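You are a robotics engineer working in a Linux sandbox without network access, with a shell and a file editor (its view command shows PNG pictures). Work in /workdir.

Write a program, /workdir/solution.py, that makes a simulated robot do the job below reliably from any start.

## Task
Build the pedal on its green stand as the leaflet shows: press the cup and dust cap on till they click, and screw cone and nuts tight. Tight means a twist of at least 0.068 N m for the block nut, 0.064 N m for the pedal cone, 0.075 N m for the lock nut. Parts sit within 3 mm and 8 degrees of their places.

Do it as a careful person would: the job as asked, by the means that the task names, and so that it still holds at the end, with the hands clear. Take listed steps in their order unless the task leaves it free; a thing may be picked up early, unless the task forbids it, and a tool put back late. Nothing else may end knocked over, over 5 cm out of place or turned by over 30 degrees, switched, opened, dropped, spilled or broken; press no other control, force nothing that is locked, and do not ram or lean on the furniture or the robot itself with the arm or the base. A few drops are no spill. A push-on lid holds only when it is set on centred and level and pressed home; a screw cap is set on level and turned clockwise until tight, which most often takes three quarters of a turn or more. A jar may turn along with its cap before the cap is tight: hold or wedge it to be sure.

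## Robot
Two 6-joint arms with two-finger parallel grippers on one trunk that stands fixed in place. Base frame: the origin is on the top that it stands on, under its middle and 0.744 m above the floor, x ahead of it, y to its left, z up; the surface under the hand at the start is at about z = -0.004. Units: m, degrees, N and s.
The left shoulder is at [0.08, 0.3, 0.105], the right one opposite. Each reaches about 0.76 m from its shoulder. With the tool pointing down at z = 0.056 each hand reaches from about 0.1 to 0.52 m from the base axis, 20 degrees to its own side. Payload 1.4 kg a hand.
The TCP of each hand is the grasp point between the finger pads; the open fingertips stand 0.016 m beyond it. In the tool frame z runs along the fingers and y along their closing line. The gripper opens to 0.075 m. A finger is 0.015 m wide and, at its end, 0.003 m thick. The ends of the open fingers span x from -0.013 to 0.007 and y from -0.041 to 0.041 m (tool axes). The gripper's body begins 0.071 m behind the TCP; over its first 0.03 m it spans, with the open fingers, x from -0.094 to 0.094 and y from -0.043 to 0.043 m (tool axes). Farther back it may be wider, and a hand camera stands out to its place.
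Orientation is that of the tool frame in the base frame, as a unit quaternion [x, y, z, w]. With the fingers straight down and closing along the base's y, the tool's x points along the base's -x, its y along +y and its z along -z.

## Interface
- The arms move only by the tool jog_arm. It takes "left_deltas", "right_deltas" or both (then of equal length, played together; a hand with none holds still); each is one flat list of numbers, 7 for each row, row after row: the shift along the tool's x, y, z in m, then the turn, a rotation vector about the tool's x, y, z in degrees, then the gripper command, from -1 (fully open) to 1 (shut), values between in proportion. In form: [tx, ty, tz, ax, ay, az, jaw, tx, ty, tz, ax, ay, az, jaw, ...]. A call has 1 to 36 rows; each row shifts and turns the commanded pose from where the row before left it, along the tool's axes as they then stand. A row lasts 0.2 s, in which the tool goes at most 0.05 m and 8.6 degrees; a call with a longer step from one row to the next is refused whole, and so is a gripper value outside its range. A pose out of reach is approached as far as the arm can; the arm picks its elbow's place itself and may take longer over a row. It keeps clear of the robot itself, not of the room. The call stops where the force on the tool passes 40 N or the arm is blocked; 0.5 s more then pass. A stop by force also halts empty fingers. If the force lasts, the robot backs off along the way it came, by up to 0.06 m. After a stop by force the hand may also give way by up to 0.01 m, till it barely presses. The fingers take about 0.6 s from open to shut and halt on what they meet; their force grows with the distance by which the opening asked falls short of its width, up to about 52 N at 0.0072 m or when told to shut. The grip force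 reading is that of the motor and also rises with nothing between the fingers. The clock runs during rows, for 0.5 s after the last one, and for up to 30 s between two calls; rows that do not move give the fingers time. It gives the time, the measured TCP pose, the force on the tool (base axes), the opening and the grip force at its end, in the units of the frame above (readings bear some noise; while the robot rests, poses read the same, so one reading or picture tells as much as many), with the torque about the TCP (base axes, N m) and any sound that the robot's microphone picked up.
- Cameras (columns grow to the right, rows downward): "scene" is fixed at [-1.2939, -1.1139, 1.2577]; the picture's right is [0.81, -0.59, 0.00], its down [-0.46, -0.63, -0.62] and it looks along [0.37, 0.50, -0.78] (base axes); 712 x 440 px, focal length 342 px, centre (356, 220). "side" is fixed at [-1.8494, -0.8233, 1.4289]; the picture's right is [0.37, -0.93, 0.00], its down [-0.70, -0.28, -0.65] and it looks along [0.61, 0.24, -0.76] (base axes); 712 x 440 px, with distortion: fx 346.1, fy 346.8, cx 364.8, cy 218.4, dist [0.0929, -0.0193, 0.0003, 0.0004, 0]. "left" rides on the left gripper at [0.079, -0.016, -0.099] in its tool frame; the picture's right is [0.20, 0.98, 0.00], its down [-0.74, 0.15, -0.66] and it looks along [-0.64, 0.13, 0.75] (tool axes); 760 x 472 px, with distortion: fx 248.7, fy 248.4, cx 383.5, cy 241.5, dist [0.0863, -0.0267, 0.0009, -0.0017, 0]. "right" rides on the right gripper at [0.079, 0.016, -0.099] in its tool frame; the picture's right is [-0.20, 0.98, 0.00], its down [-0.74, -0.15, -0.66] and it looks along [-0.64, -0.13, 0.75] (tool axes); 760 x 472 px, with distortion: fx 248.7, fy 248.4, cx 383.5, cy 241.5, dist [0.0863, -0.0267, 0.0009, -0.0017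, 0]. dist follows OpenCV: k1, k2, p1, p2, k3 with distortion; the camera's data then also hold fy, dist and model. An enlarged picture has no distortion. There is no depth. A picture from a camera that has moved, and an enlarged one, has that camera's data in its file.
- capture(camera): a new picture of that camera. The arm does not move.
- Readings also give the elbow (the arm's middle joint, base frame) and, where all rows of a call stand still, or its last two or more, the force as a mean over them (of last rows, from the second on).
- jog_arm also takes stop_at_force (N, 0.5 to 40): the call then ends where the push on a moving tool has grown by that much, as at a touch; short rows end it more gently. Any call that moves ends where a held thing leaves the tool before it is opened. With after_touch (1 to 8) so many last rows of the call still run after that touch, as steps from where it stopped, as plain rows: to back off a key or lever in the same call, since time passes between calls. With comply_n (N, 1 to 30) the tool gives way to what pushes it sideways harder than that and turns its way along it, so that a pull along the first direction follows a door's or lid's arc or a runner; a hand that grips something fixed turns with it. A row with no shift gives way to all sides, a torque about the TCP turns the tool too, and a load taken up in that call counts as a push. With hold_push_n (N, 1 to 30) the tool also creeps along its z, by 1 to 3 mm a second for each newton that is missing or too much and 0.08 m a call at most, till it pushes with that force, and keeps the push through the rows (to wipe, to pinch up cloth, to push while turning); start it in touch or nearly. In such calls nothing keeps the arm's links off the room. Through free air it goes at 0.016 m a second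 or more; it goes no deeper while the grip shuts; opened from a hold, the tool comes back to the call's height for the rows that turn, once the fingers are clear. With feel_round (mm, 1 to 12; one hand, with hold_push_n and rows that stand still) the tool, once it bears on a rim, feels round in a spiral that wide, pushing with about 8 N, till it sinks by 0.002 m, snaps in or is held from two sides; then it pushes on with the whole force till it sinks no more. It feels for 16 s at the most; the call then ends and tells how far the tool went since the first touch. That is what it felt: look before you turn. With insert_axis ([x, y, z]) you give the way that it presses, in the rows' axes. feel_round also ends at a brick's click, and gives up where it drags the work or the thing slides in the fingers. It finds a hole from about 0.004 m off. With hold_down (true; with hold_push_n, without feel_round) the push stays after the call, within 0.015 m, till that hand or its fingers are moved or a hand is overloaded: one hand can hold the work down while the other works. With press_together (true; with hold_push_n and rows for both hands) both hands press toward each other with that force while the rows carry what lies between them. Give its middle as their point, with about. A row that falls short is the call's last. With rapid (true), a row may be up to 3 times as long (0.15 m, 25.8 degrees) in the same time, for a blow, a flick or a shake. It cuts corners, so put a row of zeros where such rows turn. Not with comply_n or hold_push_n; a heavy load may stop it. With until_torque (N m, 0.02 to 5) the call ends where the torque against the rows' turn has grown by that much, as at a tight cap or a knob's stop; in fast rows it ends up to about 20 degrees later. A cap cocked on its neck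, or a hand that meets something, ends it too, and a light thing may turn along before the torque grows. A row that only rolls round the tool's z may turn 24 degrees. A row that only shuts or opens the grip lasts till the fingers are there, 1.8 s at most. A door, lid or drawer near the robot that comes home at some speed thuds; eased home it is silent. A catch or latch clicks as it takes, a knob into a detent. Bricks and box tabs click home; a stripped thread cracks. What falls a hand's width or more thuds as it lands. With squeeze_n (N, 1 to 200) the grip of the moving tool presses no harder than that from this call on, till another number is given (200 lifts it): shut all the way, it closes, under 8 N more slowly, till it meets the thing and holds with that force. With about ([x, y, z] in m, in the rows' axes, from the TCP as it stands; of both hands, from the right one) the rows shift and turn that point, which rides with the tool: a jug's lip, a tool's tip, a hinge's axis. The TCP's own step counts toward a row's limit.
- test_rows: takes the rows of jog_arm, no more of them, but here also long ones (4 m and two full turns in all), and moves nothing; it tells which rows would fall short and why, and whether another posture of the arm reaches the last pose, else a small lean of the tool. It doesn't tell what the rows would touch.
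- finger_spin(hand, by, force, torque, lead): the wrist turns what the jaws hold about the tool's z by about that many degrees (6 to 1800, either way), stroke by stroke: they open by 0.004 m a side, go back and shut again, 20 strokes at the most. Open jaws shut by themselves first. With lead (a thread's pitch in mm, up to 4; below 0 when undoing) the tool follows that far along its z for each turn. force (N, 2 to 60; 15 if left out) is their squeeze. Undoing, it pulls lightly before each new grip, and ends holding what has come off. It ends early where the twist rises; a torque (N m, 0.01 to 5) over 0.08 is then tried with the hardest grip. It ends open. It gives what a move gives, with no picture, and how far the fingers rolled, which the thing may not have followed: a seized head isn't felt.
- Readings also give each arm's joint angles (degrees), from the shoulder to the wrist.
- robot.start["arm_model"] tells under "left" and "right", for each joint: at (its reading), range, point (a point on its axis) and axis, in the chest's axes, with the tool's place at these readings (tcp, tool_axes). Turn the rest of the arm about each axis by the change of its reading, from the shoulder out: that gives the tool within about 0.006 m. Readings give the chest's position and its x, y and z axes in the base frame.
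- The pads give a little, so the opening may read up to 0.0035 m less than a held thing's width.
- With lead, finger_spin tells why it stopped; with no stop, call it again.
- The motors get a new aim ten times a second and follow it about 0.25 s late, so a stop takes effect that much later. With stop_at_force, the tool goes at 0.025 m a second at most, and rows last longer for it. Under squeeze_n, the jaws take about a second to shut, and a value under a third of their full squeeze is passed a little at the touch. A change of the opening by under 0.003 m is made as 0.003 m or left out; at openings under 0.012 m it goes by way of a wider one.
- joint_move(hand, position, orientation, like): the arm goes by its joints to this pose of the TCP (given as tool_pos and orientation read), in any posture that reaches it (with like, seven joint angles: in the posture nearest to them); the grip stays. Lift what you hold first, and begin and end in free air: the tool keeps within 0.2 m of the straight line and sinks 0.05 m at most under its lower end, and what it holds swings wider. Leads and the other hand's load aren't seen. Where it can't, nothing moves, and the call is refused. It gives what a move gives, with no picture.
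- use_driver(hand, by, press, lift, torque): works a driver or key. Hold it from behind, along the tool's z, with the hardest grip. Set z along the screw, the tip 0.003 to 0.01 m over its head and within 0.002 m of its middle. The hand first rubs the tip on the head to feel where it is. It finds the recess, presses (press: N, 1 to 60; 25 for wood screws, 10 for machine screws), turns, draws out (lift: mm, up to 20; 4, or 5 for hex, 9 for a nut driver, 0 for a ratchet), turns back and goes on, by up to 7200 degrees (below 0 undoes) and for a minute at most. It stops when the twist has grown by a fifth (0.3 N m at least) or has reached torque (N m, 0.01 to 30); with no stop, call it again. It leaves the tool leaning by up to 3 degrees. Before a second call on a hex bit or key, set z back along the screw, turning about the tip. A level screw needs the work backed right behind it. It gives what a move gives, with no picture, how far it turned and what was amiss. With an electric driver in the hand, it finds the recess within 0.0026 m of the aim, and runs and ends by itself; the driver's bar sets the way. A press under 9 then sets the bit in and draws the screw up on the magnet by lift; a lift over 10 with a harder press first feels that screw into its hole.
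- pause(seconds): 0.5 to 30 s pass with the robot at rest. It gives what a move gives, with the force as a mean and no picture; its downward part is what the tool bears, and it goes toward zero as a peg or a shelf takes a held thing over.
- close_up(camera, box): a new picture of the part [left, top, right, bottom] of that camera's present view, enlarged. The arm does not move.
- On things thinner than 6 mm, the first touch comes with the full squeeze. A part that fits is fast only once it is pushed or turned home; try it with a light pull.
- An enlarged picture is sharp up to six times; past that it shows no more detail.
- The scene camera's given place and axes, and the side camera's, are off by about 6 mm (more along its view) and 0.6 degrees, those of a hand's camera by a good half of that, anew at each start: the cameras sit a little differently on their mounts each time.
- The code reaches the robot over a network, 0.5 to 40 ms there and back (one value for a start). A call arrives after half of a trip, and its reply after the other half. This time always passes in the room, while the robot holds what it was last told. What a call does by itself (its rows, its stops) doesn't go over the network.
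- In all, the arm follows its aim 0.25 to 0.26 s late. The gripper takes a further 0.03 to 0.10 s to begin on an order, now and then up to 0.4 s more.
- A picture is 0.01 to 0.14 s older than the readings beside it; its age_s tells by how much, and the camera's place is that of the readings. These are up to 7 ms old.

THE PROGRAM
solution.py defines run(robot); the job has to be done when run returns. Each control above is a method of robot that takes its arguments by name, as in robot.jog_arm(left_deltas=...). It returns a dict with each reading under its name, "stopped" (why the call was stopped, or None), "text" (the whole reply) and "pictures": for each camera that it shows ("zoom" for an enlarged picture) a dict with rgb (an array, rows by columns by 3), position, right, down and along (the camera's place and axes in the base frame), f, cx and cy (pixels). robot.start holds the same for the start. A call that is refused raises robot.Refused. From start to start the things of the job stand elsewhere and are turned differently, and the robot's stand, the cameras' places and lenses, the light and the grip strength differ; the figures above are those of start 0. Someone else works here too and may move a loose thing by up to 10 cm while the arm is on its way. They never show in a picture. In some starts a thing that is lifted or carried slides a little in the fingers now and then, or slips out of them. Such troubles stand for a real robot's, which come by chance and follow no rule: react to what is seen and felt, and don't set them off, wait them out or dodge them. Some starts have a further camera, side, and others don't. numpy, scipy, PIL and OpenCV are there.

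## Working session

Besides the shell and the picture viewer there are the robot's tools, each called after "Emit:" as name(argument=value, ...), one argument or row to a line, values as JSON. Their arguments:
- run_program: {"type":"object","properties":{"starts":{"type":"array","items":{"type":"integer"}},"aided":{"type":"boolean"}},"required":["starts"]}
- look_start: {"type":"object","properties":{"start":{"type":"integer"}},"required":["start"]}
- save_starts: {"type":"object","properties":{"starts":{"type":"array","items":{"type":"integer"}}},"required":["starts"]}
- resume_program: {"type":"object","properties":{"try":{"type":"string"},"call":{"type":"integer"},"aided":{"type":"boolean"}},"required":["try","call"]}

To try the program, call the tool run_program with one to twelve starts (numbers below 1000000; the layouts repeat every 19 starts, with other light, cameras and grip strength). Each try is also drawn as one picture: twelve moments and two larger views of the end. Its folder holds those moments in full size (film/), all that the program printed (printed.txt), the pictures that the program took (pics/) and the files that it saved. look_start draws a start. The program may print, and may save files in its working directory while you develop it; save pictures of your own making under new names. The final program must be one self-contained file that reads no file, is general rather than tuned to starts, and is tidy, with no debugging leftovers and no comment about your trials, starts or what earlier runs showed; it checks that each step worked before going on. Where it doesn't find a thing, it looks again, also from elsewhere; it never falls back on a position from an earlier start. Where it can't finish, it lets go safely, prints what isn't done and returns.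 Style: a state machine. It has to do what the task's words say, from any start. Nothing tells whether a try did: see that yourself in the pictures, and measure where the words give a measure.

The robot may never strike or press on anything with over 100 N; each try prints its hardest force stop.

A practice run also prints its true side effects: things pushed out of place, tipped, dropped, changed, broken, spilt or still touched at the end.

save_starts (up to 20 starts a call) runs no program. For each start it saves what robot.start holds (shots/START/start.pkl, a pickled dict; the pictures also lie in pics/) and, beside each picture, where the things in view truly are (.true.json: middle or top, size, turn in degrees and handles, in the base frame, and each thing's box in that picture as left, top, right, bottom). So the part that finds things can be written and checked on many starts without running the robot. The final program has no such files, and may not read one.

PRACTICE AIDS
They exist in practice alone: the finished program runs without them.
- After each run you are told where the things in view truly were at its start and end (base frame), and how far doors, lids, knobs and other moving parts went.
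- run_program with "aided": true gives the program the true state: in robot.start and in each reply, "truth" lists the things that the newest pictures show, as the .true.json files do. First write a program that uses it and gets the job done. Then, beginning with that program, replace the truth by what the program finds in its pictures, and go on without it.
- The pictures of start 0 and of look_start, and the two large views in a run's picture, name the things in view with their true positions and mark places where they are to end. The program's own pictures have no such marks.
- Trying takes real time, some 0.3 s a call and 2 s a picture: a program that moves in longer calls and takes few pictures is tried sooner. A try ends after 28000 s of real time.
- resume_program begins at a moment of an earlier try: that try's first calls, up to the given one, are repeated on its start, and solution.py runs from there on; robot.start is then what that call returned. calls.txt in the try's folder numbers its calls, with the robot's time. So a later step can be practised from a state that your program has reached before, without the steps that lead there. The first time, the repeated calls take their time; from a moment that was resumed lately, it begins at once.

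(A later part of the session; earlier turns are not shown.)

```bash
cd /workdir; sed -n 1420,1900p solution.py
```

```text
    def glances(self, arm):
        """Pictures from high up, turning farther toward the middle each time."""
        for swing, roll in ((15, -45), (40, 0), (45, -40), (70, 0), (10, 0)):
            whim = self.random.uniform(-3, 3, 6) * (2, 1, 1, 0, 2, 3) * min(self.setbacks, 2)
            arm.drive([arm.HIGH + (whim + (swing, 0, 0, 0, 0, roll)) * DEG])
            yield arm.look()

    def find_board(self):
        """Sets the board's frame, with y toward the leaflet, and places both arms in it."""
        half_turn, board = pose(axes=rotation(EZ * np.pi)), None
        for arm in self.arms:
            seen = []
            for view in self.glances(arm):
                fit = find_stand(view)
                if fit.score > 0.48:
                    stand = fit_edges([view], [(STAND, HERE), (BOARD, HERE)], fit.frame, spread(20 * MM, 6 * DEG)).frame
                    board = levelled(stand) if board is None else board
                    stand = stand if stand[:3, 0] @ board[:3, 0] > 0 else stand @ half_turn
                    seen.append((arm.angles, view.moved(inverse(stand))))
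                if len(seen) == 2:
                    break
            if not seen:
                raise Setback(f"the {arm.side} camera does not find the stand")
            if arm is self.arms[0]:
                leaflet = find_leaflet([view for _, view in seen])
                if leaflet.score < 0.4:
                    raise Setback("the leaflet is not found")
                turn = HERE if leaflet.frame[1, 3] > 0 else half_turn
                board, seen = board @ turn, [(angles, view.moved(turn)) for angles, view in seen]
                self.backdrop = [(LEAFLET, turn @ leaflet.frame), (WALL, HERE)]
            arm.drawn, arm.sightings = arm.told.bent(np.zeros((7, 6)), inverse(board)), []
            for angles, view in seen:
                arm.learn(angles, view.frame, np.linalg.inv(spread(3 * MM, 0.4 * DEG)))
            arm.drive([arm.PARKED])

    def sight_stand(self, arm, reach):
        """A picture of the stand, which may show up to the angle reach off its place, and the stand's fit in it."""
        built = [part for part in self.parts if part.step and part.kind in (BLOCK, PLATE)]
        view = self.look(arm, STAND.corners, [STAND, BOARD, TABLE, *built], border=reach * arm.lens["f"])
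        guesses = [turned(HERE, unit(STAND.middle - view.eye) * roll, STAND.middle) for roll in np.linspace(-reach, reach, 5)]
        bodies = [(STAND, HERE), *((part.shape, part.frame) for part in built)]
        fit = best_fit(view, bodies, guesses, reach * view.focal[0], lambda f: spread(50 * MM, 20 * DEG))
        return view, fit

    def follow_stand(self):
        """Looks whether the stand has moved on the board, and takes the frame of all poses along with it."""
        def cost(offsets, postures):
            known = np.min([np.linalg.norm(postures - angles, axis=1) for angles, _, _ in arm.sightings], axis=0)
            return 8 * np.abs(np.linalg.norm(offsets, axis=1) - 0.25) + known + 0.35 * np.linalg.norm(postures - arm.angles, axis=1)

        arm = min(self.arms, key=lambda arm: (arm.part is not None, norm(arm.hand[:2, 3])))
        self.park(arm.twin)
        for attempt in range(3):
            postures = self.viewpoints(arm, self.STAND_POINTS, cost, self.furniture + arm.twin.bodies())
            if not self.go_to_any(arm, itertools.islice(postures, attempt, None)):
                return
            near = self.sight_stand(arm, 5 * DEG)[1]
            fit = near if near.score > 0.4 else find_stand(arm.look())
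            moved = pose(apply(fit.frame, 0.1 * EZ) * (1, 1, 0), rotation(EZ * wrap(heading(fit.frame[:3, 0]), np.pi)))
            if fit.score > 0.4 and norm(difference(moved, HERE) / np.repeat([2.5 * MM, 0.7 * DEG], 3)) > 1:
                self.move_frame(inverse(moved))
            elif fit is near:
                return

    def move_frame(self, change):
        self.board, self.backdrop = change @ self.board, placed(self.backdrop, change)
        for part in self.parts:
            if part.frame is not None and not (part.step or part.holder):
                part.frame = change @ part.frame
        for arm in self.arms:
            arm.drawn = arm.drawn.bent(np.zeros((7, 6)), change)
            arm.sightings = [(angles, change @ camera, covariance) for angles, camera, covariance in arm.sightings]
            arm.recalibrate()
        self._hands.clear()

    def calibrate(self, arm):
        """Views the stand from postures that differ as much as they can."""
        def cost(offsets, postures):
            novelty = np.min([np.linalg.norm(postures - angles, axis=1) for angles, _, _ in arm.sightings], axis=0)
            away = np.linalg.norm(postures - arm.angles, axis=1)
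            return 8 * np.abs(np.linalg.norm(offsets, axis=1) - distance) - np.minimum(novelty, 1.2) + 0.35 * away

        for distance in np.r_[0.36, 0.33, 0.3, [0.25] * 8]:
            berth = self.BERTH * np.interp(len(arm.sightings), (2, 6), (3.5, 1.5))
            blockers = self.furniture + arm.twin.bodies()
            if self.go_to_any(arm, self.viewpoints(arm, self.STAND_POINTS, cost, blockers, berth)):
                view, fit = self.sight_stand(arm, np.interp(len(arm.sightings), (2, 6), (7, 3)) * DEG)
                if fit.score > 0.48:
                    arm.learn(arm.angles, inverse(fit.frame) @ view.frame, lever(-view.eye).T @ fit.info @ lever(-view.eye))
        mount = find_mount(arm)
        if len(arm.sightings) < 9 or mount is None:
            raise Setback(f"the {arm.side} arm's camera has not seen enough")
        arm.mount = mount
        arm.recalibrate()
        del self._hands[arm]

    def park(self, arm, twin_postures=()):
        """Puts an arm up, and swings it aside if the other arm needs the room, now or in one of its postures to come."""
        worker = [body for angles in (arm.twin.angles, *twin_postures) for body in arm.twin.bodies(angles)]
        goals = [np.r_[swing * DEG, arm.PARKED[1:]] for swing in (0, -25, -50, 45, 70)]
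        goals = [arm.PARKED, *(goal for goal in goals if clearance(arm.bodies(goal), self.furniture, 50 * MM) >= 50 * MM)]
        goals.sort(key=lambda goal: -clearance(arm.bodies(goal), worker, 80 * MM))
        if sweep(arm.angles - goals[0]) > 50 * MM and not self.go_to_any(arm, goals):
            raise Setback(f"the {arm.side} arm has no free way")


# ---------------------------------------------------------------- measuring

def slip(part, size):
    """The doubt about a held part that may have slid and turned between the pads."""
    carry, turn = lever(part.frame[:3, 3] - PAD), np.array([6, 9, 6] if part.kind.swivels else [1.2, 2, 1.2])
    return carry @ spread(size * np.array([1, 0.3, 1]) * MM, np.minimum(size * turn, 12) * DEG) @ carry.T


def coppery(view, frame):
    """Whether the washer's colour shows at frame; by its outline alone, the bare cone can pass for it."""
    rings = [radius * level(turn * DEG) + z * EZ for radius, z in ((6.2, 1.45), (8.1, 0.75)) for turn in ALL_ROUND]
    points = apply(frame, np.array(rings) * MM)
    pixels = view.project(points[~hidden(points, view.eye, [(STAND, HERE), (WASHER.shape, frame)], 0)])
    return len(pixels) > 0 and np.percentile(view.sample(view.tone, pixels[None])[0, :, 1], 65) > 0.5


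class Gauge:
    """A Kalman filter over the slack of both arms and the pose of one part, fed with close pictures."""
    SLACK = spread(1.5 * MM, 0.35 * DEG)
    PLAY = 0.09 * DEG
    JITTER = spread(0.06 * MM, 0.02 * DEG)
    RANGING = 0.012  # the share by which a thing's size in one picture may mislead about its distance
    OWN_RANGING = 0.2  # for a small part in the camera's own hand, where every picture misleads alike
    PIVOTS = (0, -10, 10, -20, 20, -32, 32, -45, 45)
    TIPS = np.array([(0, 0, 165), (-26, 0, 148), (26, 0, 148), (-26, 0, 122), (26, 0, 122)]) * MM

    def __init__(self, cell):
        self.cell = cell
        self.covariance = block_diag(self.SLACK, self.SLACK, self.SLACK)
        self.marks = {arm: -np.inf for arm in cell.arms}
        self.part = self.doubt = None
        self.firm = False  # whether the holder's own camera last saw the part sit where it should

    def _slot(self, arm):
        return slice(0, 6) if arm is self.cell.arms[0] else slice(6, 12)

    def _carried(self, arm, frame):
        """How the state moves a frame that rides with an arm's hand."""
        rows = np.zeros((6, 18))
        if arm:
            rows[:, self._slot(arm)] = lever(frame[:3, 3] - arm.hand[:3, 3])
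        return rows

    def _catch_up(self, part):
        """Allows for the arms' moves since the last picture, and for a new part or a new doubt about it."""
        if part and (part is not self.part or part.doubt is not self.doubt):
            self.covariance = block_diag(self.covariance[:12, :12], part.doubt)
        self.part = part
        for arm in self.cell.arms:
            slot, kept = self._slot(arm), np.exp((self.marks[arm] - arm.travelled) / (250 * MM))
            play = arm.real.jacobian(arm.angles)[1] * self.PLAY * (kept < 1)
            self.covariance[slot] *= kept
            self.covariance[:, slot] *= kept
            self.covariance[slot, slot] += (1 - kept ** 2) * self.SLACK + play @ play.T + self.JITTER
            self.marks[arm] = arm.travelled

    def _fit(self, arm, view, bodies, guesses, rows):
        """Fits bodies at one of the guessed frames, which the state moves as rows tell."""
        view.frame = arm.hand @ arm.mount
        points = view.outline(placed(bodies, guesses[0]))[0]
        anchor = apply(inverse(guesses[0]), points.mean(axis=0)) if len(points) else bodies[0][0].middle
        doubt = rows @ self.covariance @ rows.T + self.JITTER / 10
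        carry, sight = lever(guesses[0][:3, :3] @ anchor)[:3], apply(guesses[0], anchor) - view.eye
        reach = 3 * np.sqrt(np.linalg.eigvalsh(carry @ doubt @ carry.T)[-1]) / norm(sight)
        doubt[:3, :3] += np.outer(sight, sight) * self.RANGING ** 2
        fit = best_fit(view, bodies, guesses, min(6 + reach * view.focal[0], 150), lambda _: doubt, 3, anchor)
        return fit if fit.count >= 25 else Fit(fit.frame)

    def _absorb(self, fit, rows):
        gain = self.covariance @ rows.T @ inverse(fit.doubt)
        change = gain @ difference(fit.frame, fit.expected)
        self.covariance = self.covariance - gain @ (fit.doubt - inverse(inverse(fit.doubt) + fit.info)) @ gain.T
        for arm in self.cell.arms:
            arm.slack = arm.slack + change[self._slot(arm)]
        self.part.frame = nudged(self.part.frame, change[12:])
        self.part.doubt = self.doubt = self.covariance[12:, 12:].copy()

    def _blockers(self, without):
        hands = [body for arm in self.cell.arms for body in arm.hand_bodies(arm.hand, arm.width)[:3]]
        return hands + [(part.shape, part.place) for part in self.cell.parts if part.frame is not None and part not in without]

    def _see_pedal(self, arm, view):
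        built = [part for part in self.cell.parts if part.step and part.kind in (PLATE, CUP) and part is not self.part]
        bodies, rows = [(STAND, HERE), *((part.shape, part.frame) for part in built)], -self._carried(arm, HERE)
        view.blockers = self._blockers(built)
        fit = self._fit(arm, view, bodies, [HERE], rows)
        if fit.score > 0.35:
            self._absorb(fit, rows)
        elif fit.count > 100:
            self.loosen(arm, 0.7)

    def _see_part(self, arm, view, variations):
        part = self.part
        view.blockers = [(STAND, HERE), *self._blockers([part])]
        rows = self._carried(part.holder, part.place) - self._carried(arm, part.place)
        rows[:, 12:] = np.kron(np.eye(2), part.holder.hand[:3, :3] if part.holder else np.eye(3))
        fit = self._fit(arm, view, [(part.shape, HERE)], [part.place @ each for each in variations], rows)
        if fit.score and arm is part.holder and part.shape.radius < 12 * MM:
            sight = np.r_[apply(fit.frame, part.shape.middle) - view.eye, 0, 0, 0]
            fit.doubt = fit.doubt + np.outer(sight, sight) * self.OWN_RANGING ** 2
        wanted = 0.75 * max(part.kind.clarity, part.clarity.get(arm, 0))
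        if part.holder and fit.score < wanted:
            fit = self._find_again(arm, view, rows, fit)
        if arm is part.holder:
            self.firm = fit.score >= 0.85 * wanted
        if fit.score < 0.62 * part.kind.clarity or part.step and part.kind is WASHER and not coppery(view, fit.frame):
            return False
        part.frame = part.frame @ inverse(part.place) @ fit.expected
        part.clarity[arm] = fit.score
        self._absorb(fit, rows)
        return True

    def _find_again(self, arm, view, rows, poor):
        """A clearly better fit than the poor one, for a held part that has slid or a hand that is off; else the poor one."""
        part, hand, kept = self.part, self.part.holder.hand, self.covariance
        firm = self.firm and arm is not part.holder
        blind = part.holder if arm is not part.holder and part.kind in (BARREL, BLOCK) else None  # the part hides the stand
        self.covariance = kept + block_diag(*(4 * self.SLACK * (each is blind) for each in self.cell.arms), slip(part, 1 if firm else 3))
        pivoted = [turned(part.place, hand[:3, 1] * turn * DEG, apply(hand, PAD)) for turn in ([0] if firm else self.PIVOTS)]
        fit = self._fit(arm, view, [(part.shape, HERE)], pivoted, rows)
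        if fit.merit > poor.merit + 0.08 and (arm is part.holder or fit.merit > max(poor.merit + 0.15, 0.55)):
            return fit
        self.covariance = kept
        return poor

    def loosen(self, arm, size):
        """Adds to the doubt about where an arm is."""
        self._catch_up(self.part)
        self.covariance[self._slot(arm), self._slot(arm)] += size ** 2 * self.SLACK

    def inspect(self, arm, part, variations=(HERE,)):
        """Improves a part's pose with one arm's camera, and tells whether the part shows there."""
        self._catch_up(part)
        corners, slot = apply(part.place, part.shape.corners), self._slot(arm).start
        doubt = part.doubt[0, 0] + self.covariance[slot, slot] * (arm is not part.holder)
        view = arm.look(corners, border=arm.lens["f"] * (4 * MM + 3 * np.sqrt(doubt)) / norm(corners.mean(axis=0) - arm.camera().eye))
        return self._see_part(arm, view, variations)

    def measure(self, part, arms, variations=(HERE,)):
        """Improves the pose of a part on or over the pedal, and tells with which arms' cameras it shows."""
        self._catch_up(part)
        corners = apply(part.place, part.shape.corners[(part.shape.corners[:, 2] < 30 * MM) | bool(part.step)])
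        arms = [arm for arm in arms if arm.faces(corners)]
        views = {arm: arm.look(np.vstack([corners, self.TIPS]), border=15) for arm in arms}
        seen = []
        for arm in sorted(arms, key=lambda arm: arm is not part.holder):
            if arm is not part.holder:
                self._see_pedal(arm, views[arm])
            if self._see_part(arm, views[arm], variations):
                seen.append(arm)
        if part.holder in views:
            self._see_pedal(part.holder, views[part.holder])
        return seen

    def teach(self, arm):
        """Lets an arm's linkage take over what is known of its slack."""
        hand, carry, slot = arm.hand, lever(arm.camera().eye - arm.hand[:3, 3]), self._slot(arm)
        arm.learn(arm.angles, hand @ arm.mount, np.linalg.inv(carry @ self.covariance[slot, slot] @ carry.T))
        arm.slack = difference(hand, arm.real.forward(arm.angles))


# ---------------------------------------------------------------- choosing grips

@dataclass(eq=False)
class Grip:
    """A way to hold a part: its pose in the hand, and the band by which it is held."""
    frame: np.ndarray
    band: Band
    cost: float = 0.0

    @property
    def width(self):
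        return self.band.width * MM

    def moved(self, by):
        return Grip(self.frame @ by, self.band, self.cost)

    def hand(self, place):
        return place @ inverse(self.frame)


@dataclass(eq=False)
class Descent:
    """A straight approach to a part's place, from the motor angles above to those below; way points back along it."""
    arm: Arm
    grip: Grip
    place: np.ndarray
    opening: float
    above: np.ndarray
    below: np.ndarray
    cost: float
    way: np.ndarray
    skew: float = 0.0  # how far the closing fingers are to swing a lying part round

    @property
    def yaw(self):
        return heading(self.place[:3, 0])

    @property
    def hand(self):
        return self.grip.hand(self.place)

    def hand_at(self, part):
        """The hand's pose for the part where it is now. It does not follow a round part's turn about its axis."""
        place = skewed(part, part.place, self.skew)
        hand, axis = self.grip.hand(place), place[:3, 2] * (self.grip.band.turns == ALL_ROUND)
        return turned(hand, axis * (difference(self.hand, hand)[3:] @ axis), place[:3, 3])


def cheapest(choices):
    return min(filter(None, choices), key=lambda choice: choice.cost, default=None)


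def grip_at(band, edge, lean, cost=0.0):
    """The grip whose fingertips reach to the height edge of a part, and lean by that angle from its axis."""
    axes = hand_axes(0, lean)
    reach = (TIP_CORNERS - PAD) @ axes[2]
    height = edge - (reach.min() if abs(lean) <= np.pi / 2 else reach.max())
    return Grip(inverse(pose((band.x * MM, 0, height) - axes @ PAD, axes)), band, cost)


def grips(bands, leans):
    for band, lean in itertools.product(bands, leans):
        edge, best = (band.lowest, 35) if abs(lean) <= 90 else (band.highest, -155)
        if edge is not None:
            grip = grip_at(band, edge * MM, lean * DEG, band.cost + abs(wrap((lean - best) * DEG)))
            yield grip.moved(pose(axes=rotation(-EZ * band.turns[0] * DEG)))


def grip_of(part):
    return Grip(part.frame, part.band)


def around(grip):
    """The opening at which the fingers pass around a part's corners."""
    return 1.1 * grip.width + 6.5 * MM


def turned_over(kind):
    return pose(2 * kind.shape.middle[2] * EZ, rotation(EX * np.pi))


def skewed(part, place, skew):
    return turned(place, EZ * skew, apply(place, part.shape.middle))


def variants(kind, grip):
    """The grips that hold a part just as this one does, for all that can be told."""
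    turned_ones = [grip.moved(pose(axes=rotation(EZ * (grip.band.turns[0] - turn) * DEG))) for turn in grip.band.turns]
    return turned_ones + [each.moved(turned_over(kind)) for each in turned_ones if kind.reversible]


def parting_way(hand, other):
    """The way by which a hand leaves another one without sweeping its fingers sideways through what both hold."""
    way = other[:3, 2] - hand[:3, 2]
    return unit(way - hand[:3, 1] * (way @ hand[:3, 1]))


def upright_grip(kind, grip):
    """The same grip with a reversible part counted as standing the way up that suits the hand."""
    return grip.moved(turned_over(kind)) if kind.reversible and grip.frame[:3, 2] @ (0.5, 0, 1) > 0 else grip


class Planner:
    """Finds grips, and poses for them, that the arms reach with room to spare."""
    MARGIN = 4.5 * DEG
    HOVER = 22 * MM
    LEANS = (35, 27, 42, 18, 50, 60, 70, 80, 90, 8, -5, -20)
    ODD_LEANS = (-35, -50, -65, -80, -100, -115, -125, -135, -150, -165, 180, 165, 150, 135, 125, 115, 105)
    MEETING_RANGE = (0, -40, 45, -60, 35, -105), (100, 50, 150, 75, 145, 105)

    def __init__(self, cell):
        self.cell = cell
        self.postures = cell.random.uniform(*self.MEETING_RANGE, (15000, 6)) * DEG
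        self.daring = False  # whether plans may use up most of that room

    def strain(self, arm, angles):
        """How awkward a posture is; after a setback also how far it is out of favour, by chance."""
        near_limit = max(0.0, 1 - arm.real.margin(angles) / (12 * DEG))
        stretched = np.interp(angles[2] / DEG, (0, 32, 48, 57), (5, 1.2, 0.16, 0))
        whim = 0.15 * min(self.cell.setbacks, 3) * self.cell.random.random()
        return near_limit + stretched + 0.25 * (angles[4] - np.pi / 2) ** 2 + 0.15 * angles[5] ** 2 + whim

    def crowding(self, arm, angles, hand, opening, without=()):
        """How close a posture comes to things, or None if it is too close."""
        camera, least = (CAMERA_CASE, 2.5) if self.daring else (CAMERA_ROOM, 8)
        bodies, links = arm.hand_bodies(hand, opening, camera), arm.link_bodies(angles)
        floor, furniture, small = self.cell.floor, self.cell.furniture, self.cell.small_things(without)
        return tightness((bodies[:2], floor, 0, 1), (bodies[:2], small, 0.8, 5), (bodies[:2], furniture, least / 2, 12),
                         (bodies[2:], floor + small + self.cell.plinths, least, 20), (bodies, links[:1], 15, 30),
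                         (bodies[2:] + links, furniture, least + 4, 30), (links[1:], floor + small, least + 4, 25),
                         (bodies + links[1:], arm.twin.link_bodies(arm.PARKED)[:1], 30, 70))

    def descent(self, arm, grip, place, opening, rises, without=(), way=EZ):
        """The way to a place from the farthest of rises (least, most) that the arm can make."""
        hand = grip.hand(place)
        angles = below = arm.reach(hand)
        cost = 0.0
        for rise in np.unique(np.r_[np.arange(0, rises[1], 12 * MM), rises]):
            higher = None if angles is None else arm.reach(shifted(hand, rise * way), angles)
            crowding = None if higher is None else self.crowding(arm, higher, shifted(hand, rise * way), opening, without)
            if crowding is None:
                if rise <= rises[0]:
                    return None
                cost += 6 * (rises[1] - rise)
                break
            angles, cost = higher, max(cost, crowding + self.strain(arm, higher))
        return Descent(arm, grip, place, opening, angles, below, cost + grip.cost, way)

    def easiest(self, arm, options, work_out, enough=3):
        """The best descent for the (grip, place) options, of which those with easy postures are tried first."""
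        postures = [(arm.reach(grip.hand(place)), grip, place) for grip, place in options]
        postures = sorted((p for p in postures if p[0] is not None), key=lambda p: self.strain(arm, p[0]))
        return cheapest(itertools.islice(filter(None, (work_out(grip, place) for _, grip, place in postures)), enough))

    def picking(self, arm, part, grip, place, skew=0.0):
        """The way down to a part that lies at place, or that is to lie there."""
        def work_out(variant, _):
            for spare in (22, 14, 8):
                opening = min(grip.width + spare * MM + part.kind.height * abs(np.sin(skew)), arm.WIDEST)
                descent = self.descent(arm, variant, place, opening, (least, max(least, 115 * MM)), [part])
                if descent:
                    eye = (descent.hand @ arm.mount)[:3, 3] + 20 * MM * EZ
                    unseen = hidden(apply(place, part.shape.corners), eye, self.cell.things([part])[2:], 0).mean()
                    awry = abs(skew) + max(0.0, abs(descent.hand[2, 1]) - 0.1) + max(0.0, descent.hand[2, 2] + 0.45)
                    return replace(descent, cost=descent.cost + 2 * unseen + (22 - spare) / 20 + 3 * awry, skew=skew)
            return None

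        place = skewed(part, place, skew)
        least = 175 * MM - place[2, 3] if apply(place, part.shape.corners)[:, 2].min() > 50 * MM else 35 * MM
        hands = [(variant, variant.hand(place)) for variant in variants(part.kind, grip)]
        slant, tilt = np.array((30, 76) if self.daring else (12, 62)) * DEG
        return self.easiest(arm, [(variant, place) for variant, hand in hands
                                  if abs(hand[2, 1]) < np.sin(slant) and hand[2, 2] < -np.cos(tilt)], work_out)

    def forgiving(self, descent):
        """Whether the start of a descent stays within reach if the part turns a little between the pads."""
        hand = descent.arm.real.forward(descent.above)
        return all(descent.arm.reach(turned(hand, hand[:3, 1] * turn * DEG, apply(hand, PAD)), descent.above) is not None
                   for turn in (-7, 7))

    def placing(self, arm, step, grip, part):
        """The way down the step's rod or spindle, as far as the fingers can go along."""
        def work_out(_, place):
            for drop in np.unique(np.minimum([0, 2, 4, 7, 10, 15], max(0, step.mouths[-1] - 3 - step.rest))) * MM:
                rise = step.mouths[0] * MM + self.HOVER - place[2, 3] - drop
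                descent = self.descent(arm, grip, shifted(place, drop * EZ), grip.width + 5 * MM, (rise, rise), [part])
                if descent:
                    descent.cost += drop / (60 * MM if step.kind.thin else 8 * MM) + 0.5 * (not self.forgiving(descent))
                    return descent
            return None

        folds = step.kind.folds if step.kind.keyed else 24
        return self.easiest(arm, [(grip, step.frame(step.rest * MM, 2 * np.pi * k / folds)) for k in range(folds)], work_out, 2)

    def delivering(self, part, step):
        """The way onto the pedal for a part that is held; one that swivels may come to it aslant."""
        turns = np.array([0, -10, 10, -20, 20, -30, 30] if part.kind.swivels else [0]) * DEG
        held = (Grip(turned(part.frame, EY * turn, part.frame[:3, 3]), part.band) for turn in turns)
        return next(filter(None, (self.placing(part.holder, step, grip, part) for grip in held)), None)

    def building(self, part, step):
        """The (arm, grip) pairs with which a part can be built in, with the cost of that in the grip; the best first."""
        descents = filter(None, (self.placing(arm, step, grip, part)
                                 for arm in self.cell.arms for grip in grips(part.kind.bands, self.LEANS)))
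        return [(d.arm, Grip(d.grip.frame, d.grip.band, d.cost)) for d in sorted(descents, key=lambda d: d.cost)]

    def direct(self, part, place, building):
        """The best descent to a part with one of the grips in which it can be built in."""
        best = None
        for arm, grip in building:
            if best is None or grip.cost + 0.3 < best.cost:
                best = cheapest([best, self.picking(arm, part, grip, place)])
        return best
```

```bash
cd /workdir; sed -n 1900,2370p solution.py
```

```text
        return best

    def meeting(self, giver, part, held, grip):
        """(How tight it is, the way of approach in the giver's hand) if one hand is to take what the other holds."""
        hand, cost = grip.hand(held.frame), 0.0
        mine = giver.hand_bodies(HERE, held.width) + giver.hand_bodies(HERE, held.width + 12 * MM)
        way, retreat = parting_way(hand, HERE), parting_way(HERE, hand)
        for gap, spare in (*((-gap * retreat, 0) for gap in (0, 10, 30)), *((gap * way, 18) for gap in (0, 8, 20, 45))):
            theirs = giver.twin.hand_bodies(shifted(hand, gap * MM), grip.width + spare * MM)
            tight = tightness((theirs[:2], mine[:2] + mine[4:6], 2, 8), (theirs[2:], mine[2:6], 12, 40), (theirs[:2], mine[2:4], 12, 30))
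            if tight is None:
                return None
            cost = max(cost, tight)
        unseen = hidden(apply(held.frame, part.shape.corners), (hand @ giver.twin.mount)[:3, 3], mine[:4], 0).mean()
        return cost + 2 * unseen, way

    def handing(self, giver, part, held, building):
        """The giver's motor angles, and the other arm's descent, for taking over a part in the grip held; or None."""
        def traits(hands):
            return np.hstack([hands[:, :3, 3], 0.15 * hands[:, :3, 0], 0.15 * hands[:, :3, 2]])

        taker = giver.twin
        meetings = [(variant, self.meeting(giver, part, held, variant))
                    for arm, grip in building if arm is taker for variant in variants(part.kind, grip)]
        meetings = sorted(((Grip(grip.frame, grip.band, grip.cost + meeting[0]), meeting[1])
                           for grip, meeting in meetings if meeting), key=lambda meeting: meeting[0].cost)
        if not meetings:
            return None
        offers, takes = (np.array([arm.real.forward(angles) for angles in self.postures]) for arm in (giver, taker))
        handy, tree, choices = np.nonzero(np.abs(offers[:, 2, 3] - 0.3) < 0.12)[0], KDTree(traits(takes)), []
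        for grip, way in meetings[:24]:
            for index in handy[np.argsort(tree.query(traits(offers[handy] @ grip.hand(held.frame)))[0])[:6]]:
                angles, offer = self.postures[index], offers[index]
                descent = self.descent(taker, grip, offer @ held.frame, grip.width + 18 * MM, (40 * MM, 60 * MM), [part],
                                       offer[:3, :3] @ way)
                if descent and self.apart(giver, angles, descent):
                    choices.append((descent.cost + self.strain(giver, angles), angles, descent))
        return min(choices, key=lambda choice: choice[0])[1:] if choices else None

    def apart(self, giver, angles, descent):
        """Whether the giver, at these motor angles, is clear of all things and of the arm that takes over."""
        taker, hand, links = descent.arm, descent.hand, giver.link_bodies(angles)
        mine, theirs = giver.hand_bodies(giver.real.forward(angles), 40 * MM), taker.link_bodies(descent.below)
        tight = tightness((mine, self.cell.things() + links[:1] + theirs, 45, 46), (mine, [(CLUTTER, HERE)], 25, 26),
                          (links, self.cell.things()[2:] + theirs + taker.hand_bodies(hand, 40 * MM), 25, 26))
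        return tight is not None and giver.allowed_beside(angles, (descent.below, descent.above))

    def clearings(self, part):
        """Free spots on the board, those first that are roomy and lie within easy reach of both arms."""
        spots = apply(self.cell.board, np.array(list(itertools.product(range(-230, 231, 10), range(-80, 81, 10), [0]))) * MM)
        room = np.min([shape.box_gap(apply(inverse(frame), spots)) for shape, frame in self.cell.small_things([part])], axis=0)
        room -= part.shape.radius
        cost = sum((np.linalg.norm(spots - arm.foot, axis=1) - 0.3) ** 2 for arm in self.cell.arms) + (room < 18 * MM)
        spots = spots[[index for index in np.argsort(cost) if room[index] > 3 * MM]]
        while len(spots):
            yield spots[0]
            spots = spots[np.linalg.norm(spots - spots[0], axis=1) > 50 * MM]

    def setting_down(self, arm, part, held, building=None, drop=0.0):
        """A descent that lays a part on the board; with building, so that it can then be built in without more ado."""
        for spot, tilt in itertools.product(itertools.islice(self.clearings(part), 8), part.kind.rests):
            for attitude in part.kind.attitudes(tilt, 30 * DEG):
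                descent = self.picking(arm, part, held, shifted(attitude, spot + drop * EZ))
                if descent and (building is None or self.direct(part, descent.place, building)):
                    return descent
        return None

    def putting_away(self, part):
        """Any descent that lays a held part on the board, from just above it if the fingertips reach under the part."""
        descents = (self.setting_down(part.holder, part, grip_of(part), drop=drop * MM) for drop in (0, 4, 8))
        return next(filter(None, descents), None)

    def fetching(self, parts, building):
        """The one of the parts, and the descent to it, by which it gets to the pedal with the least regripping."""
        direct = {self.direct(part, part.frame, building): part for part in parts}
        if any(direct):
            return direct[cheapest(direct)], cheapest(direct)
        bands, leans, skews = parts[0].kind.bands, self.LEANS + self.ODD_LEANS, [0]
        if self.daring:
            bands, leans, skews = [*bands, *parts[0].kind.last_resorts], range(-178, 181, 2), (0, -7, 7, -15, 15, -30, 30)
        taken = {self.picking(arm, part, grip, part.frame, skew * DEG): part for part in parts for arm in self.cell.arms
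                 for grip in grips(bands, leans) for skew in (skews if abs(part.frame[2, 2]) < 0.5 else [0])}
        pickings = sorted(filter(None, taken), key=lambda descent: descent.cost - 0.7 * descent.grip.cost)
        for sequel, descent in itertools.product((self.handing, self.setting_down), pickings[:8]):
            if sequel(descent.arm, taken[descent], descent.grip, building):
                return taken[descent], descent
        return taken[cheapest(taken)], cheapest(taken)

    # screwing and pressing

    def stack(self, step):
        """The parts that the fingertips come close to, by design, while they fix a part."""
        return [part for part in self.cell.parts if part.step and (part.step.x == step.x or part.kind is PLATE)]

    def fixing(self, arm, part, grip, azimuth):
        """The way down to a part on the pedal for open fingers that lean toward azimuth."""
        place = part.step.held_at(part.frame[2, 3], azimuth)
        rise = 180 * MM - apply(grip.hand(place), TIP_CORNERS)[:, 2].min()
        return self.descent(arm, grip, place, around(grip), (rise, rise), self.stack(part.step))

    def pressing(self, part):
        hold, found = part.step.hold, []
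        for arm, lean in itertools.product(self.cell.arms, np.array([12, 20, 28, 36, 45]) * DEG):
            options = [(grip_at(hold, hold.lowest * MM, lean, 2 * lean), part.step.frame(part.frame[2, 3], turn * DEG))
                       for turn in ALL_ROUND]
            found.append(self.easiest(arm, options, lambda grip, place: self.fixing(arm, part, grip, heading(place[:3, 0]))))
        return cheapest(found)

    def turning(self, part):
        """The best (descent to a nut, angle through which the hand can swing, half of it to either side)."""
        step, choices = part.step, []
        for arm, lean in itertools.product(self.cell.arms, np.array([14, 21, 28, 36, 45]) * DEG):
            grip, arc = grip_at(step.hold, step.hold.lowest * MM, lean), []
            for azimuth in heading(-arm.foot) + np.arange(-90, 91, 5) * DEG:
                angles, crowding = arm.reach(grip.hand(shifted(step.held_at(part.frame[2, 3], azimuth), 3 * MM * EZ))), None
                if arm.real.margin(angles) > self.MARGIN:
                    crowding = self.crowding(arm, angles, grip.hand(step.held_at(0, azimuth)), around(grip), self.stack(step))
                arc = [] if crowding is None else [*arc, (azimuth, crowding + 0.3 * self.strain(arm, angles))]
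                eye = (grip.hand(step.held_at(0, azimuth)) @ arm.mount)[:3, 3]
                shown = not STAND.hides(apply(step.frame(), np.array([(0, 3.5, 10.5), (0, -3.5, 10.5)]) * MM), eye, 0).any()
                for first in range(len(arc) - 5 if shown or not step.x else 0):
                    span, worst = azimuth - arc[first][0], max(cost for _, cost in arc[first:])
                    choices.append((worst + 3 / span + lean, arm, grip, azimuth, span))
        for _, arm, grip, azimuth, span in sorted(choices, key=lambda choice: choice[0]):
            descent = self.fixing(arm, part, grip, azimuth - span / 2)
            if descent:
                return descent, span
        return None, 0.0


# ---------------------------------------------------------------- handling parts

AT_PART = np.diag([1, 1, 1, 0.02, 0.02, 0.02])
CLICKS = "click", "snap"


class Handler:
    """Picks parts up, regrips them and threads them on, guided by both hand cameras."""

    def __init__(self, cell, gauge):
        self.cell, self.gauge = cell, gauge

    def shows(self, arm, part):
        """Whether a part shows about where it is thought to be."""
        spins = [HERE] if part.holder else part.kind.spins(10 * DEG)
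        if self.gauge.inspect(arm, part, spins):
            return True
        part.doubt = part.doubt + (slip(part, 2) if part.holder else resting_doubt(part.kind, part.frame, 7 * MM))
        self.gauge.loosen(arm, 2)
        return self.gauge.inspect(arm, part, spins)

    def keep_track(self, part, descent):
        """Makes sure, once a part is in view, that it is so near to its planned place that the descent holds good."""
        camera = descent.arm.camera()
        if camera.inside(camera.project(apply(part.place, part.shape.corners))).mean() < 0.4:
            return
        if not self.shows(descent.arm, part):
            if not (part.holder or part.step):
                part.lose()
            raise Setback(f"the {part.kind.name} is not where it was")
        moved = difference(descent.hand_at(part), descent.hand)
        if not part.holder and norm(moved / np.repeat([15 * MM, 18 * DEG], 3)) > 1:
            raise Setback(f"the {part.kind.name} has moved")

    def take(self, part, descent):
        """Comes up to a part in stages, with a look after each, and closes the fingers on it."""
        arm, way = descent.arm, descent.way
        arm.set_opening(descent.opening if part.holder else arm.WIDEST)
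        self.cell.enter(descent)
        self.gauge.loosen(arm, 3 if part.holder else 0)
        clear = (apply(descent.place, part.shape.corners) @ way).max() - (apply(descent.hand, TIP_CORNERS) @ way).min()
        for gap, tolerance in ((clear + 8 * MM, 2 * MM), (2 * MM, 1.5 * MM)):
            self.keep_track(part, descent)
            arm.set_opening(descent.opening)
            goal = descent.hand_at(part)
            goal = shifted(goal, min(gap, (arm.hand - goal)[:3, 3] @ way) * way)
            arm.glide(goal)
            arm.settle(goal, apply(goal, PAD), AT_PART, tolerance)
        for attempt in range(4):
            self.gauge.inspect(arm, part)
            goal = descent.hand_at(part)
            miss = arm.miss(goal, apply(goal, PAD), AT_PART)
            if attempt == 3 or miss < 0.8 * MM:
                break
            arm.settle(goal, apply(goal, PAD), AT_PART, 0.6 * MM)
        if miss > 5 * MM:
            raise Setback(f"the fingers do not get to the {part.kind.name}")
        part.frame = skewed(part, part.frame, descent.skew)
        self.grasp(arm, part, descent.grip)

    def grasp(self, arm, part, grip):
        frame = inverse(arm.hand) @ part.place
        arm.set_opening(0, squeeze_n=part.kind.squeeze)
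        if not arm.holds(grip.width):
            raise Setback(f"the fingers missed the {part.kind.name}")
        frame = shifted(frame, -EY * apply(frame, apply(inverse(grip.frame), PAD))[1])
        part.pass_to(arm, upright_grip(part.kind, Grip(frame, grip.band)).frame)
        part.band, part.doubt = grip.band, slip(part, 1.0)

    def check_hold(self, arm):
        """Makes sure that the fingers still hold their part, and looks how it sits in them."""
        part = arm.part
        if not arm.holds(part.band.width * MM):
            raise Setback(f"the {part.kind.name} has left the fingers")
        part.doubt = part.doubt + slip(part, 1.0)
        self.gauge.inspect(arm, part)

    def pick(self, part, descent):
        arm = descent.arm
        self.cell.make_room(descent)
        self.take(part, descent)
        arm.glide(shifted(arm.hand, 14 * MM * EZ), 4 * MM, free=False)
        arm.back_out()
        self.check_hold(arm)

    def hand_over(self, part, angles, descent):
        giver, taker = part.holder, descent.arm
        self.cell.park(taker, [angles])
        self.cell.travel(giver, angles)
        self.check_hold(giver)
        self.take(part, descent)
        retreat = parting_way(giver.hand, taker.hand)
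        giver.way_out = retreat, giver.hand[:3, 3] + 30 * MM * retreat
        giver.let_go(giver.width + 14 * MM)
        giver.back_out()
        taker.back_out()
        self.check_hold(taker)

    def set_down(self, part, descent):
        arm, planned = descent.arm, part.frame
        self.cell.make_room(descent)
        self.cell.enter(descent)
        self.check_hold(arm)
        hand = descent.hand @ planned @ inverse(part.frame)
        arm.glide(shifted(hand, 8 * MM * EZ))
        arm.glide(shifted(hand, -2.5 * MM * EZ), 2 * MM, free=False)
        part.pass_to(None, descent.place)
        part.doubt = resting_doubt(part.kind, part.frame, 5 * MM)
        arm.let_go(arm.width + 8 * MM)
        arm.set_opening(descent.opening)
        arm.back_out()

    # threading on

    def post_watcher(self, arm, places, shunned):
        """Brings the other arm clear of a part held at the places, to see the first from aside, but from no shunned spot."""
        watcher, middle = arm.twin, places[0][:3, 3]
        hands = [place @ inverse(arm.part.frame) for place in places]
        sight = unit((hands[0] @ arm.mount)[:2, 3] - middle[:2])
        stations = [angles for angles in map(arm.reach, hands) if angles is not None]
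        worker = [body for angles in stations for body in arm.bodies(angles)[:7]]

        def cost(offsets, postures):
            distance = np.linalg.norm(offsets, axis=1)
            return (5 * distance + 2.5 * (np.abs(unit(offsets[:, :2]) @ sight) - 0.35) ** 2
                    + 2 * (offsets[:, 2] / distance - 0.35) ** 2 + 0.05 * np.linalg.norm(postures - watcher.angles, axis=1)
                    + sum(unit(offsets) @ unit(spot - middle) > np.cos(16 * DEG) for spot in shunned))

        def full_cost(angles):
            camera = watcher.camera(watcher.real.forward(angles), self.cell.things()[2:] + worker[:7])
            points = visible_edges([(arm.part.shape, places[0])], camera.eye)[0]
            shown = camera.sees(points[points[:, 2] < middle[2] + 30 * MM]).mean()
            return cost(camera.eye[None] - middle, angles[None])[0] - 1.6 * min(shown, 0.55)

        watcher.set_opening(watcher.WIDEST)
        points = middle + np.array([(0, 0, -16), (14, 0, 0), (-14, 0, 0), (0, 14, 0), (0, -14, 0), (0, 0, 20)]) * MM
        postures = (angles for angles in self.cell.viewpoints(watcher, points, cost, self.cell.furniture + worker[2:7], also=worker)
                    if watcher.allowed_beside(angles, stations))
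        self.cell.go_to_any(watcher, sorted(itertools.islice(postures, 40), key=full_cost)[self.cell.setbacks:])

    def measure(self, arm, sliding=0.25):
        arm.part.doubt = arm.part.doubt + slip(arm.part, sliding)
        return self.gauge.measure(arm.part, self.cell.arms)

    def hand_for(self, descent, place):
        """The hand's pose that has the held part at place, turned no more from the planned one than is needed."""
        part, planned = descent.arm.part, descent.hand[:3, :3]
        hand = place @ inverse(part.frame)
        if part.kind.swivels:
            axes = rotation(0.5 * rotation_vector(hand[:3, :3] @ planned.T) * (1, 1, 0)) @ planned
            return pose(place[:3, 3] - axes @ part.frame[:3, 3], axes)
        return hand if part.kind.keyed else turned(hand, EZ * wrap(heading(planned[:, 1]) - heading(hand[:3, 1])), place[:3, 3])

    def line_up(self, descent, place, weights, tolerance):
        """Brings the held part to a place in free air until the cameras see it there."""
        arm = descent.arm
        for attempt in range(8):
            goal = self.hand_for(descent, place)
            if norm(arm.part.place[:3, 3] - place[:3, 3]) > 4 * MM:
                arm.glide(goal, 5 * MM)
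            arm.settle(goal, place[:3, 3], weights, 0.8 * tolerance)
            self.measure(arm)
            if arm.miss(self.hand_for(descent, place), place[:3, 3], weights) < tolerance * (1 + 0.15 * attempt):
                break

    def thread_on(self, descent, mouth, gaps):
        """Gets the held part past a mouth. The elbow alone makes the last move, so that it runs true."""
        arm, part = descent.arm, descent.arm.part
        hand, jacobian = arm.real.jacobian(arm.angles)
        way = lever(part.place[:3, 3] - hand[:3, 3]) @ jacobian[:, 2]
        lean = 0.006 if part.kind.swivels else 0.015
        weights = np.diag([1, 1, 0.3, lean, lean, 0.03 if part.kind is PLATE else 0.006])
        weights[:2, 2] = -way[:2] / way[2]
        for gap in gaps:
            self.line_up(descent, nudged(mouth, way * gap / way[2]), weights, max(0.18 * gap, 0.45 * MM))
        arm.drive([arm.angles + np.eye(6)[2] * (mouth[2, 3] - 4 * MM - part.place[2, 3]) / way[2]], free=False)
        for attempt in range(5):
            seen, off = self.measure(arm, 0.6), part.place[:3, 3] - mouth[:3, 3]
            if seen and off[2] < -2 * MM and norm(off[:2]) < (4 * MM if part.kind in (BARREL, CAP) else 2.5 * MM):
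                return True
            if attempt < 4:
                place = shifted(mouth, -4 * MM * EZ - 0.4 * MM * attempt * unit(off * (1, 1, 0)))
                arm.nudge(self.hand_for(descent, place), place[:3, 3], AT_PART, free=False)
        arm.glide(shifted(arm.hand, (mouth[2, 3] + 4 * MM - part.place[2, 3]) * EZ), 4 * MM, free=False)
        self.measure(arm, 1.0)
        return False

    def lower(self, descent, place):
        """Slides the held part down in stages, each of which presses only lightly on whatever stops it."""
        arm, part = descent.arm, descent.arm.part
        for stage in itertools.count():
            goal = shifted(place, max(0.0, part.place[2, 3] - place[2, 3] - min(8 + 6 * stage, 20) * MM) * EZ)
            arm.glide(self.hand_for(descent, goal), 4 * MM, free=False)
            if goal[2, 3] == place[2, 3] or part.place[2, 3] > goal[2, 3] + 4 * MM:
                return

    def put_on(self, part, step, descent):
        """Threads the held part on, slides it down as far as it goes and lets go of it."""
        arm, planned = descent.arm, part.frame
        self.cell.make_room(descent)
        self.cell.enter(descent)
        self.check_hold(arm)
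        if norm(difference(part.frame, planned) / np.repeat([2.5 * MM, 9 * DEG], 3)) > 1 + part.kind.height / (40 * MM):
            raise Setback(f"the {part.kind.name} has slid in the fingers")
        shunned = []
        while len(shunned) < 3:
            self.post_watcher(arm, [step.frame((step.mouths[-1] + 3) * MM, descent.yaw), descent.place, part.place], shunned)
            if any(arm.twin in self.measure(arm) for _ in range(2)):
                break
            shunned.append(arm.twin.camera().eye)
        for height in np.array(step.mouths) * MM:
            mouth, gaps = step.frame(height, descent.yaw), np.array([8, 2.5]) * MM
            if height < step.mouths[0] * MM:
                self.lower(descent, shifted(mouth, 3 * MM * EZ))
                gaps = [1.5 * MM]
            if not (self.thread_on(descent, mouth, gaps) or any(self.thread_on(descent, mouth, gaps[-1:]) for _ in range(2))):
                raise Setback(f"the {part.kind.name} does not go on")
        for attempt in range(6):
            self.lower(descent, shifted(descent.place, min(attempt, 2) * 0.8 * MM * level(2.4 * attempt) - 1 * MM * EZ))
            self.measure(arm, 0.6)
            if part.place[2, 3] < descent.place[2, 3] + 2.5 * MM:
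                break
        off = part.place[:3, 3] - descent.place[:3, 3]
        if off[2] > max(4 * MM, (step.mouths[-1] * MM - descent.place[2, 3]) / 2) or norm(off[:2]) > 9 * MM:
            raise Setback(f"the {part.kind.name} does not slide down")
        self.gauge.teach(arm)
        part.build_in(step, part.place[2, 3], heading(part.place[:3, 0]))
        arm.let_go(arm.width + 8 * MM)
        arm.back_out()

    # checking

    def find_on_pedal(self, part, heights, arms):
        """Looks for a part at each of the heights on its rod or spindle in turn, and tells whether it shows."""
        yaw = heading(part.frame[:3, 0])
        for height in heights:
            part.frame = part.step.frame(height, yaw)
            part.doubt = spread(np.array([0.6, 0.6, 0.7 if part.kind is CAGE else 2]) * MM, np.array([2, 2, 5]) * DEG)
            if self.gauge.measure(part, arms, part.kind.spins(10 * DEG) if part.kind is not PLATE else [HERE]) \
                    and part.frame[2, 3] > (part.step.seat - 3) * MM:
                return True
        part.frame = part.step.frame(heights[0], yaw)
        return False

    def look_down(self, part):
        """Brings a camera to where it looks steeply down on a part, from a side chosen by chance. Gives its arm."""
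        def cost(offsets, _):
            too_steep = unit(offsets)[:, 2] > np.cos(16 * DEG)  # to tell the part's height
            return np.linalg.norm(offsets - best, axis=1) + 0.1 * too_steep

        points = part.frame[:3, 3] + np.array([(15, 0, 0), (-15, 0, 0), (0, 15, 0), (0, -15, 0), (0, 0, 25)]) * MM
        best = 0.15 * EZ + 0.07 * level(self.cell.random.uniform(0, 2 * np.pi))
        for arm in sorted(self.cell.arms, key=lambda arm: norm(arm.foot)):
            self.cell.park(arm.twin)
            arm.set_opening(arm.WIDEST)
            if self.cell.go_to_any(arm, self.cell.viewpoints(arm, points, cost, self.cell.furniture)):
                return arm
        raise Setback(f"no camera gets a view of the {part.kind.name}")

    def locate_built(self, part):
        """Measures a part that has been let go of on the pedal, and tells whether it is there."""
        heights = np.arange(part.step.rest * MM, part.frame[2, 3] + 2 * MM, 3 * MM) if part.frame[2, 3] > part.step.rest * MM \
            else [part.frame[2, 3]]
        if part.kind is not CAGE and self.find_on_pedal(part, heights, self.cell.arms):
            return True
        return any(self.find_on_pedal(part, tried, [self.look_down(part)]) for tried in (heights[:1], heights[:1], heights, heights))

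    def sits_well(self, part):
        askew = part.kind.keyed and abs(wrap(heading(part.frame[:3, 0]), np.pi / 2)) > 5.5 * DEG
        return part.frame[2, 3] < (part.step.rest + 2.5) * MM and not askew


# ---------------------------------------------------------------- screwing and pressing

class Fixer:
    """Screws nuts tight in strokes about their axis, and presses parts home."""
    AT_NUT = np.diag([0.5, 0.5, 1, 0.01, 0.01, 0.01])
    IDLE_TWIST = 0.11  # what the joints' friction adds to the reading, until that has been measured
    SPARE_TWIST = 0.05
    PITCH = 1 * MM

    def __init__(self, cell, gauge, planner):
        self.cell, self.gauge, self.planner = cell, gauge, planner

    def look_at(self, arm, part, doubt=0.3 * MM):
        """Measures the hand against the pedal, and a part's height and turn on it. Tells whether the part shows."""
        part.frame = part.step.frame(part.frame[2, 3], heading(part.frame[:3, 0]))
        part.doubt = spread(np.array([0.1 * MM, 0.1 * MM, doubt]), np.array([0.3, 0.3, 6]) * DEG)
        return bool(self.gauge.measure(part, [arm], part.kind.spins(10 * DEG)))

    def height_of(self, arm, part, doubt):
        for size in (1, 3):
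            if self.look_at(arm, part, size * doubt):
                return part.frame[2, 3]
            self.gauge.loosen(arm, 1)
        raise Setback(f"the {part.kind.name} does not show on the pedal")

    def come_down(self, descent, part, swing=0.0):
        """Brings the open fingers down to just over a part on the pedal."""
        arm, hand = descent.arm, descent.hand
        self.cell.make_room(descent, swing)
        arm.set_opening(descent.opening + 6 * MM)
        self.cell.enter(descent)
        for rise in (arm.hand[2, 3] - hand[2, 3] - 4 * MM, 8 * MM):
            self.look_at(arm, part)
            arm.glide(shifted(hand, rise * EZ), 6 * MM)
            arm.settle(shifted(hand, rise * EZ), apply(hand, PAD), AT_PART, 1.5 * MM)
        self.look_at(arm, part)
        self.gauge.teach(arm)
        arm.set_opening(descent.opening)

    def swing(self, descent, part, start, end, lift, free=True):
        """Takes the hand round a nut's axis from one azimuth to another."""
        arm, path = descent.arm, [descent.arm.angles]
        for azimuth in np.linspace(start, end, int(abs(end - start) / (7.5 * DEG)) + 2)[1:]:
            path.append(arm.reach(shifted(descent.grip.hand(part.step.held_at(part.frame[2, 3], azimuth)), lift * EZ), path[-1]))
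            if path[-1] is None:
                raise Setback(f"the {arm.side} arm cannot swing round the {part.kind.name}")
        arm.drive(path[1:], free=free)

    def twist(self, arm, enough):
        """The torque with which the arm turns clockwise, its own friction included; read again if it is enough."""
        readings = [arm.reply[arm.side + "_ft_torque"][2]]
        while np.mean(readings) > enough and len(readings) < 3:
            arm.rest()
            readings.append(arm.reply[arm.side + "_ft_torque"][2])
        return np.mean(readings)

    def seize(self, descent, part, azimuth, squeeze):
        """Closes the fingers on a nut, higher up if they meet the wider thing under it. Gives how much higher."""
        arm = descent.arm
        for lift in np.array([0, 1, 2]) * MM:
            hand = shifted(descent.grip.hand(part.step.held_at(part.frame[2, 3], azimuth)), lift * EZ)
            arm.settle(hand, apply(hand, PAD), self.AT_NUT, 0.9 * MM, 3)
            arm.set_opening(0, squeeze_n=squeeze)
            if self.spans(descent):
                return lift
            if arm.width < descent.grip.width:
                break
            arm.let_go(descent.opening)
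            arm.glide(shifted(hand, 1.5 * MM * EZ))
```

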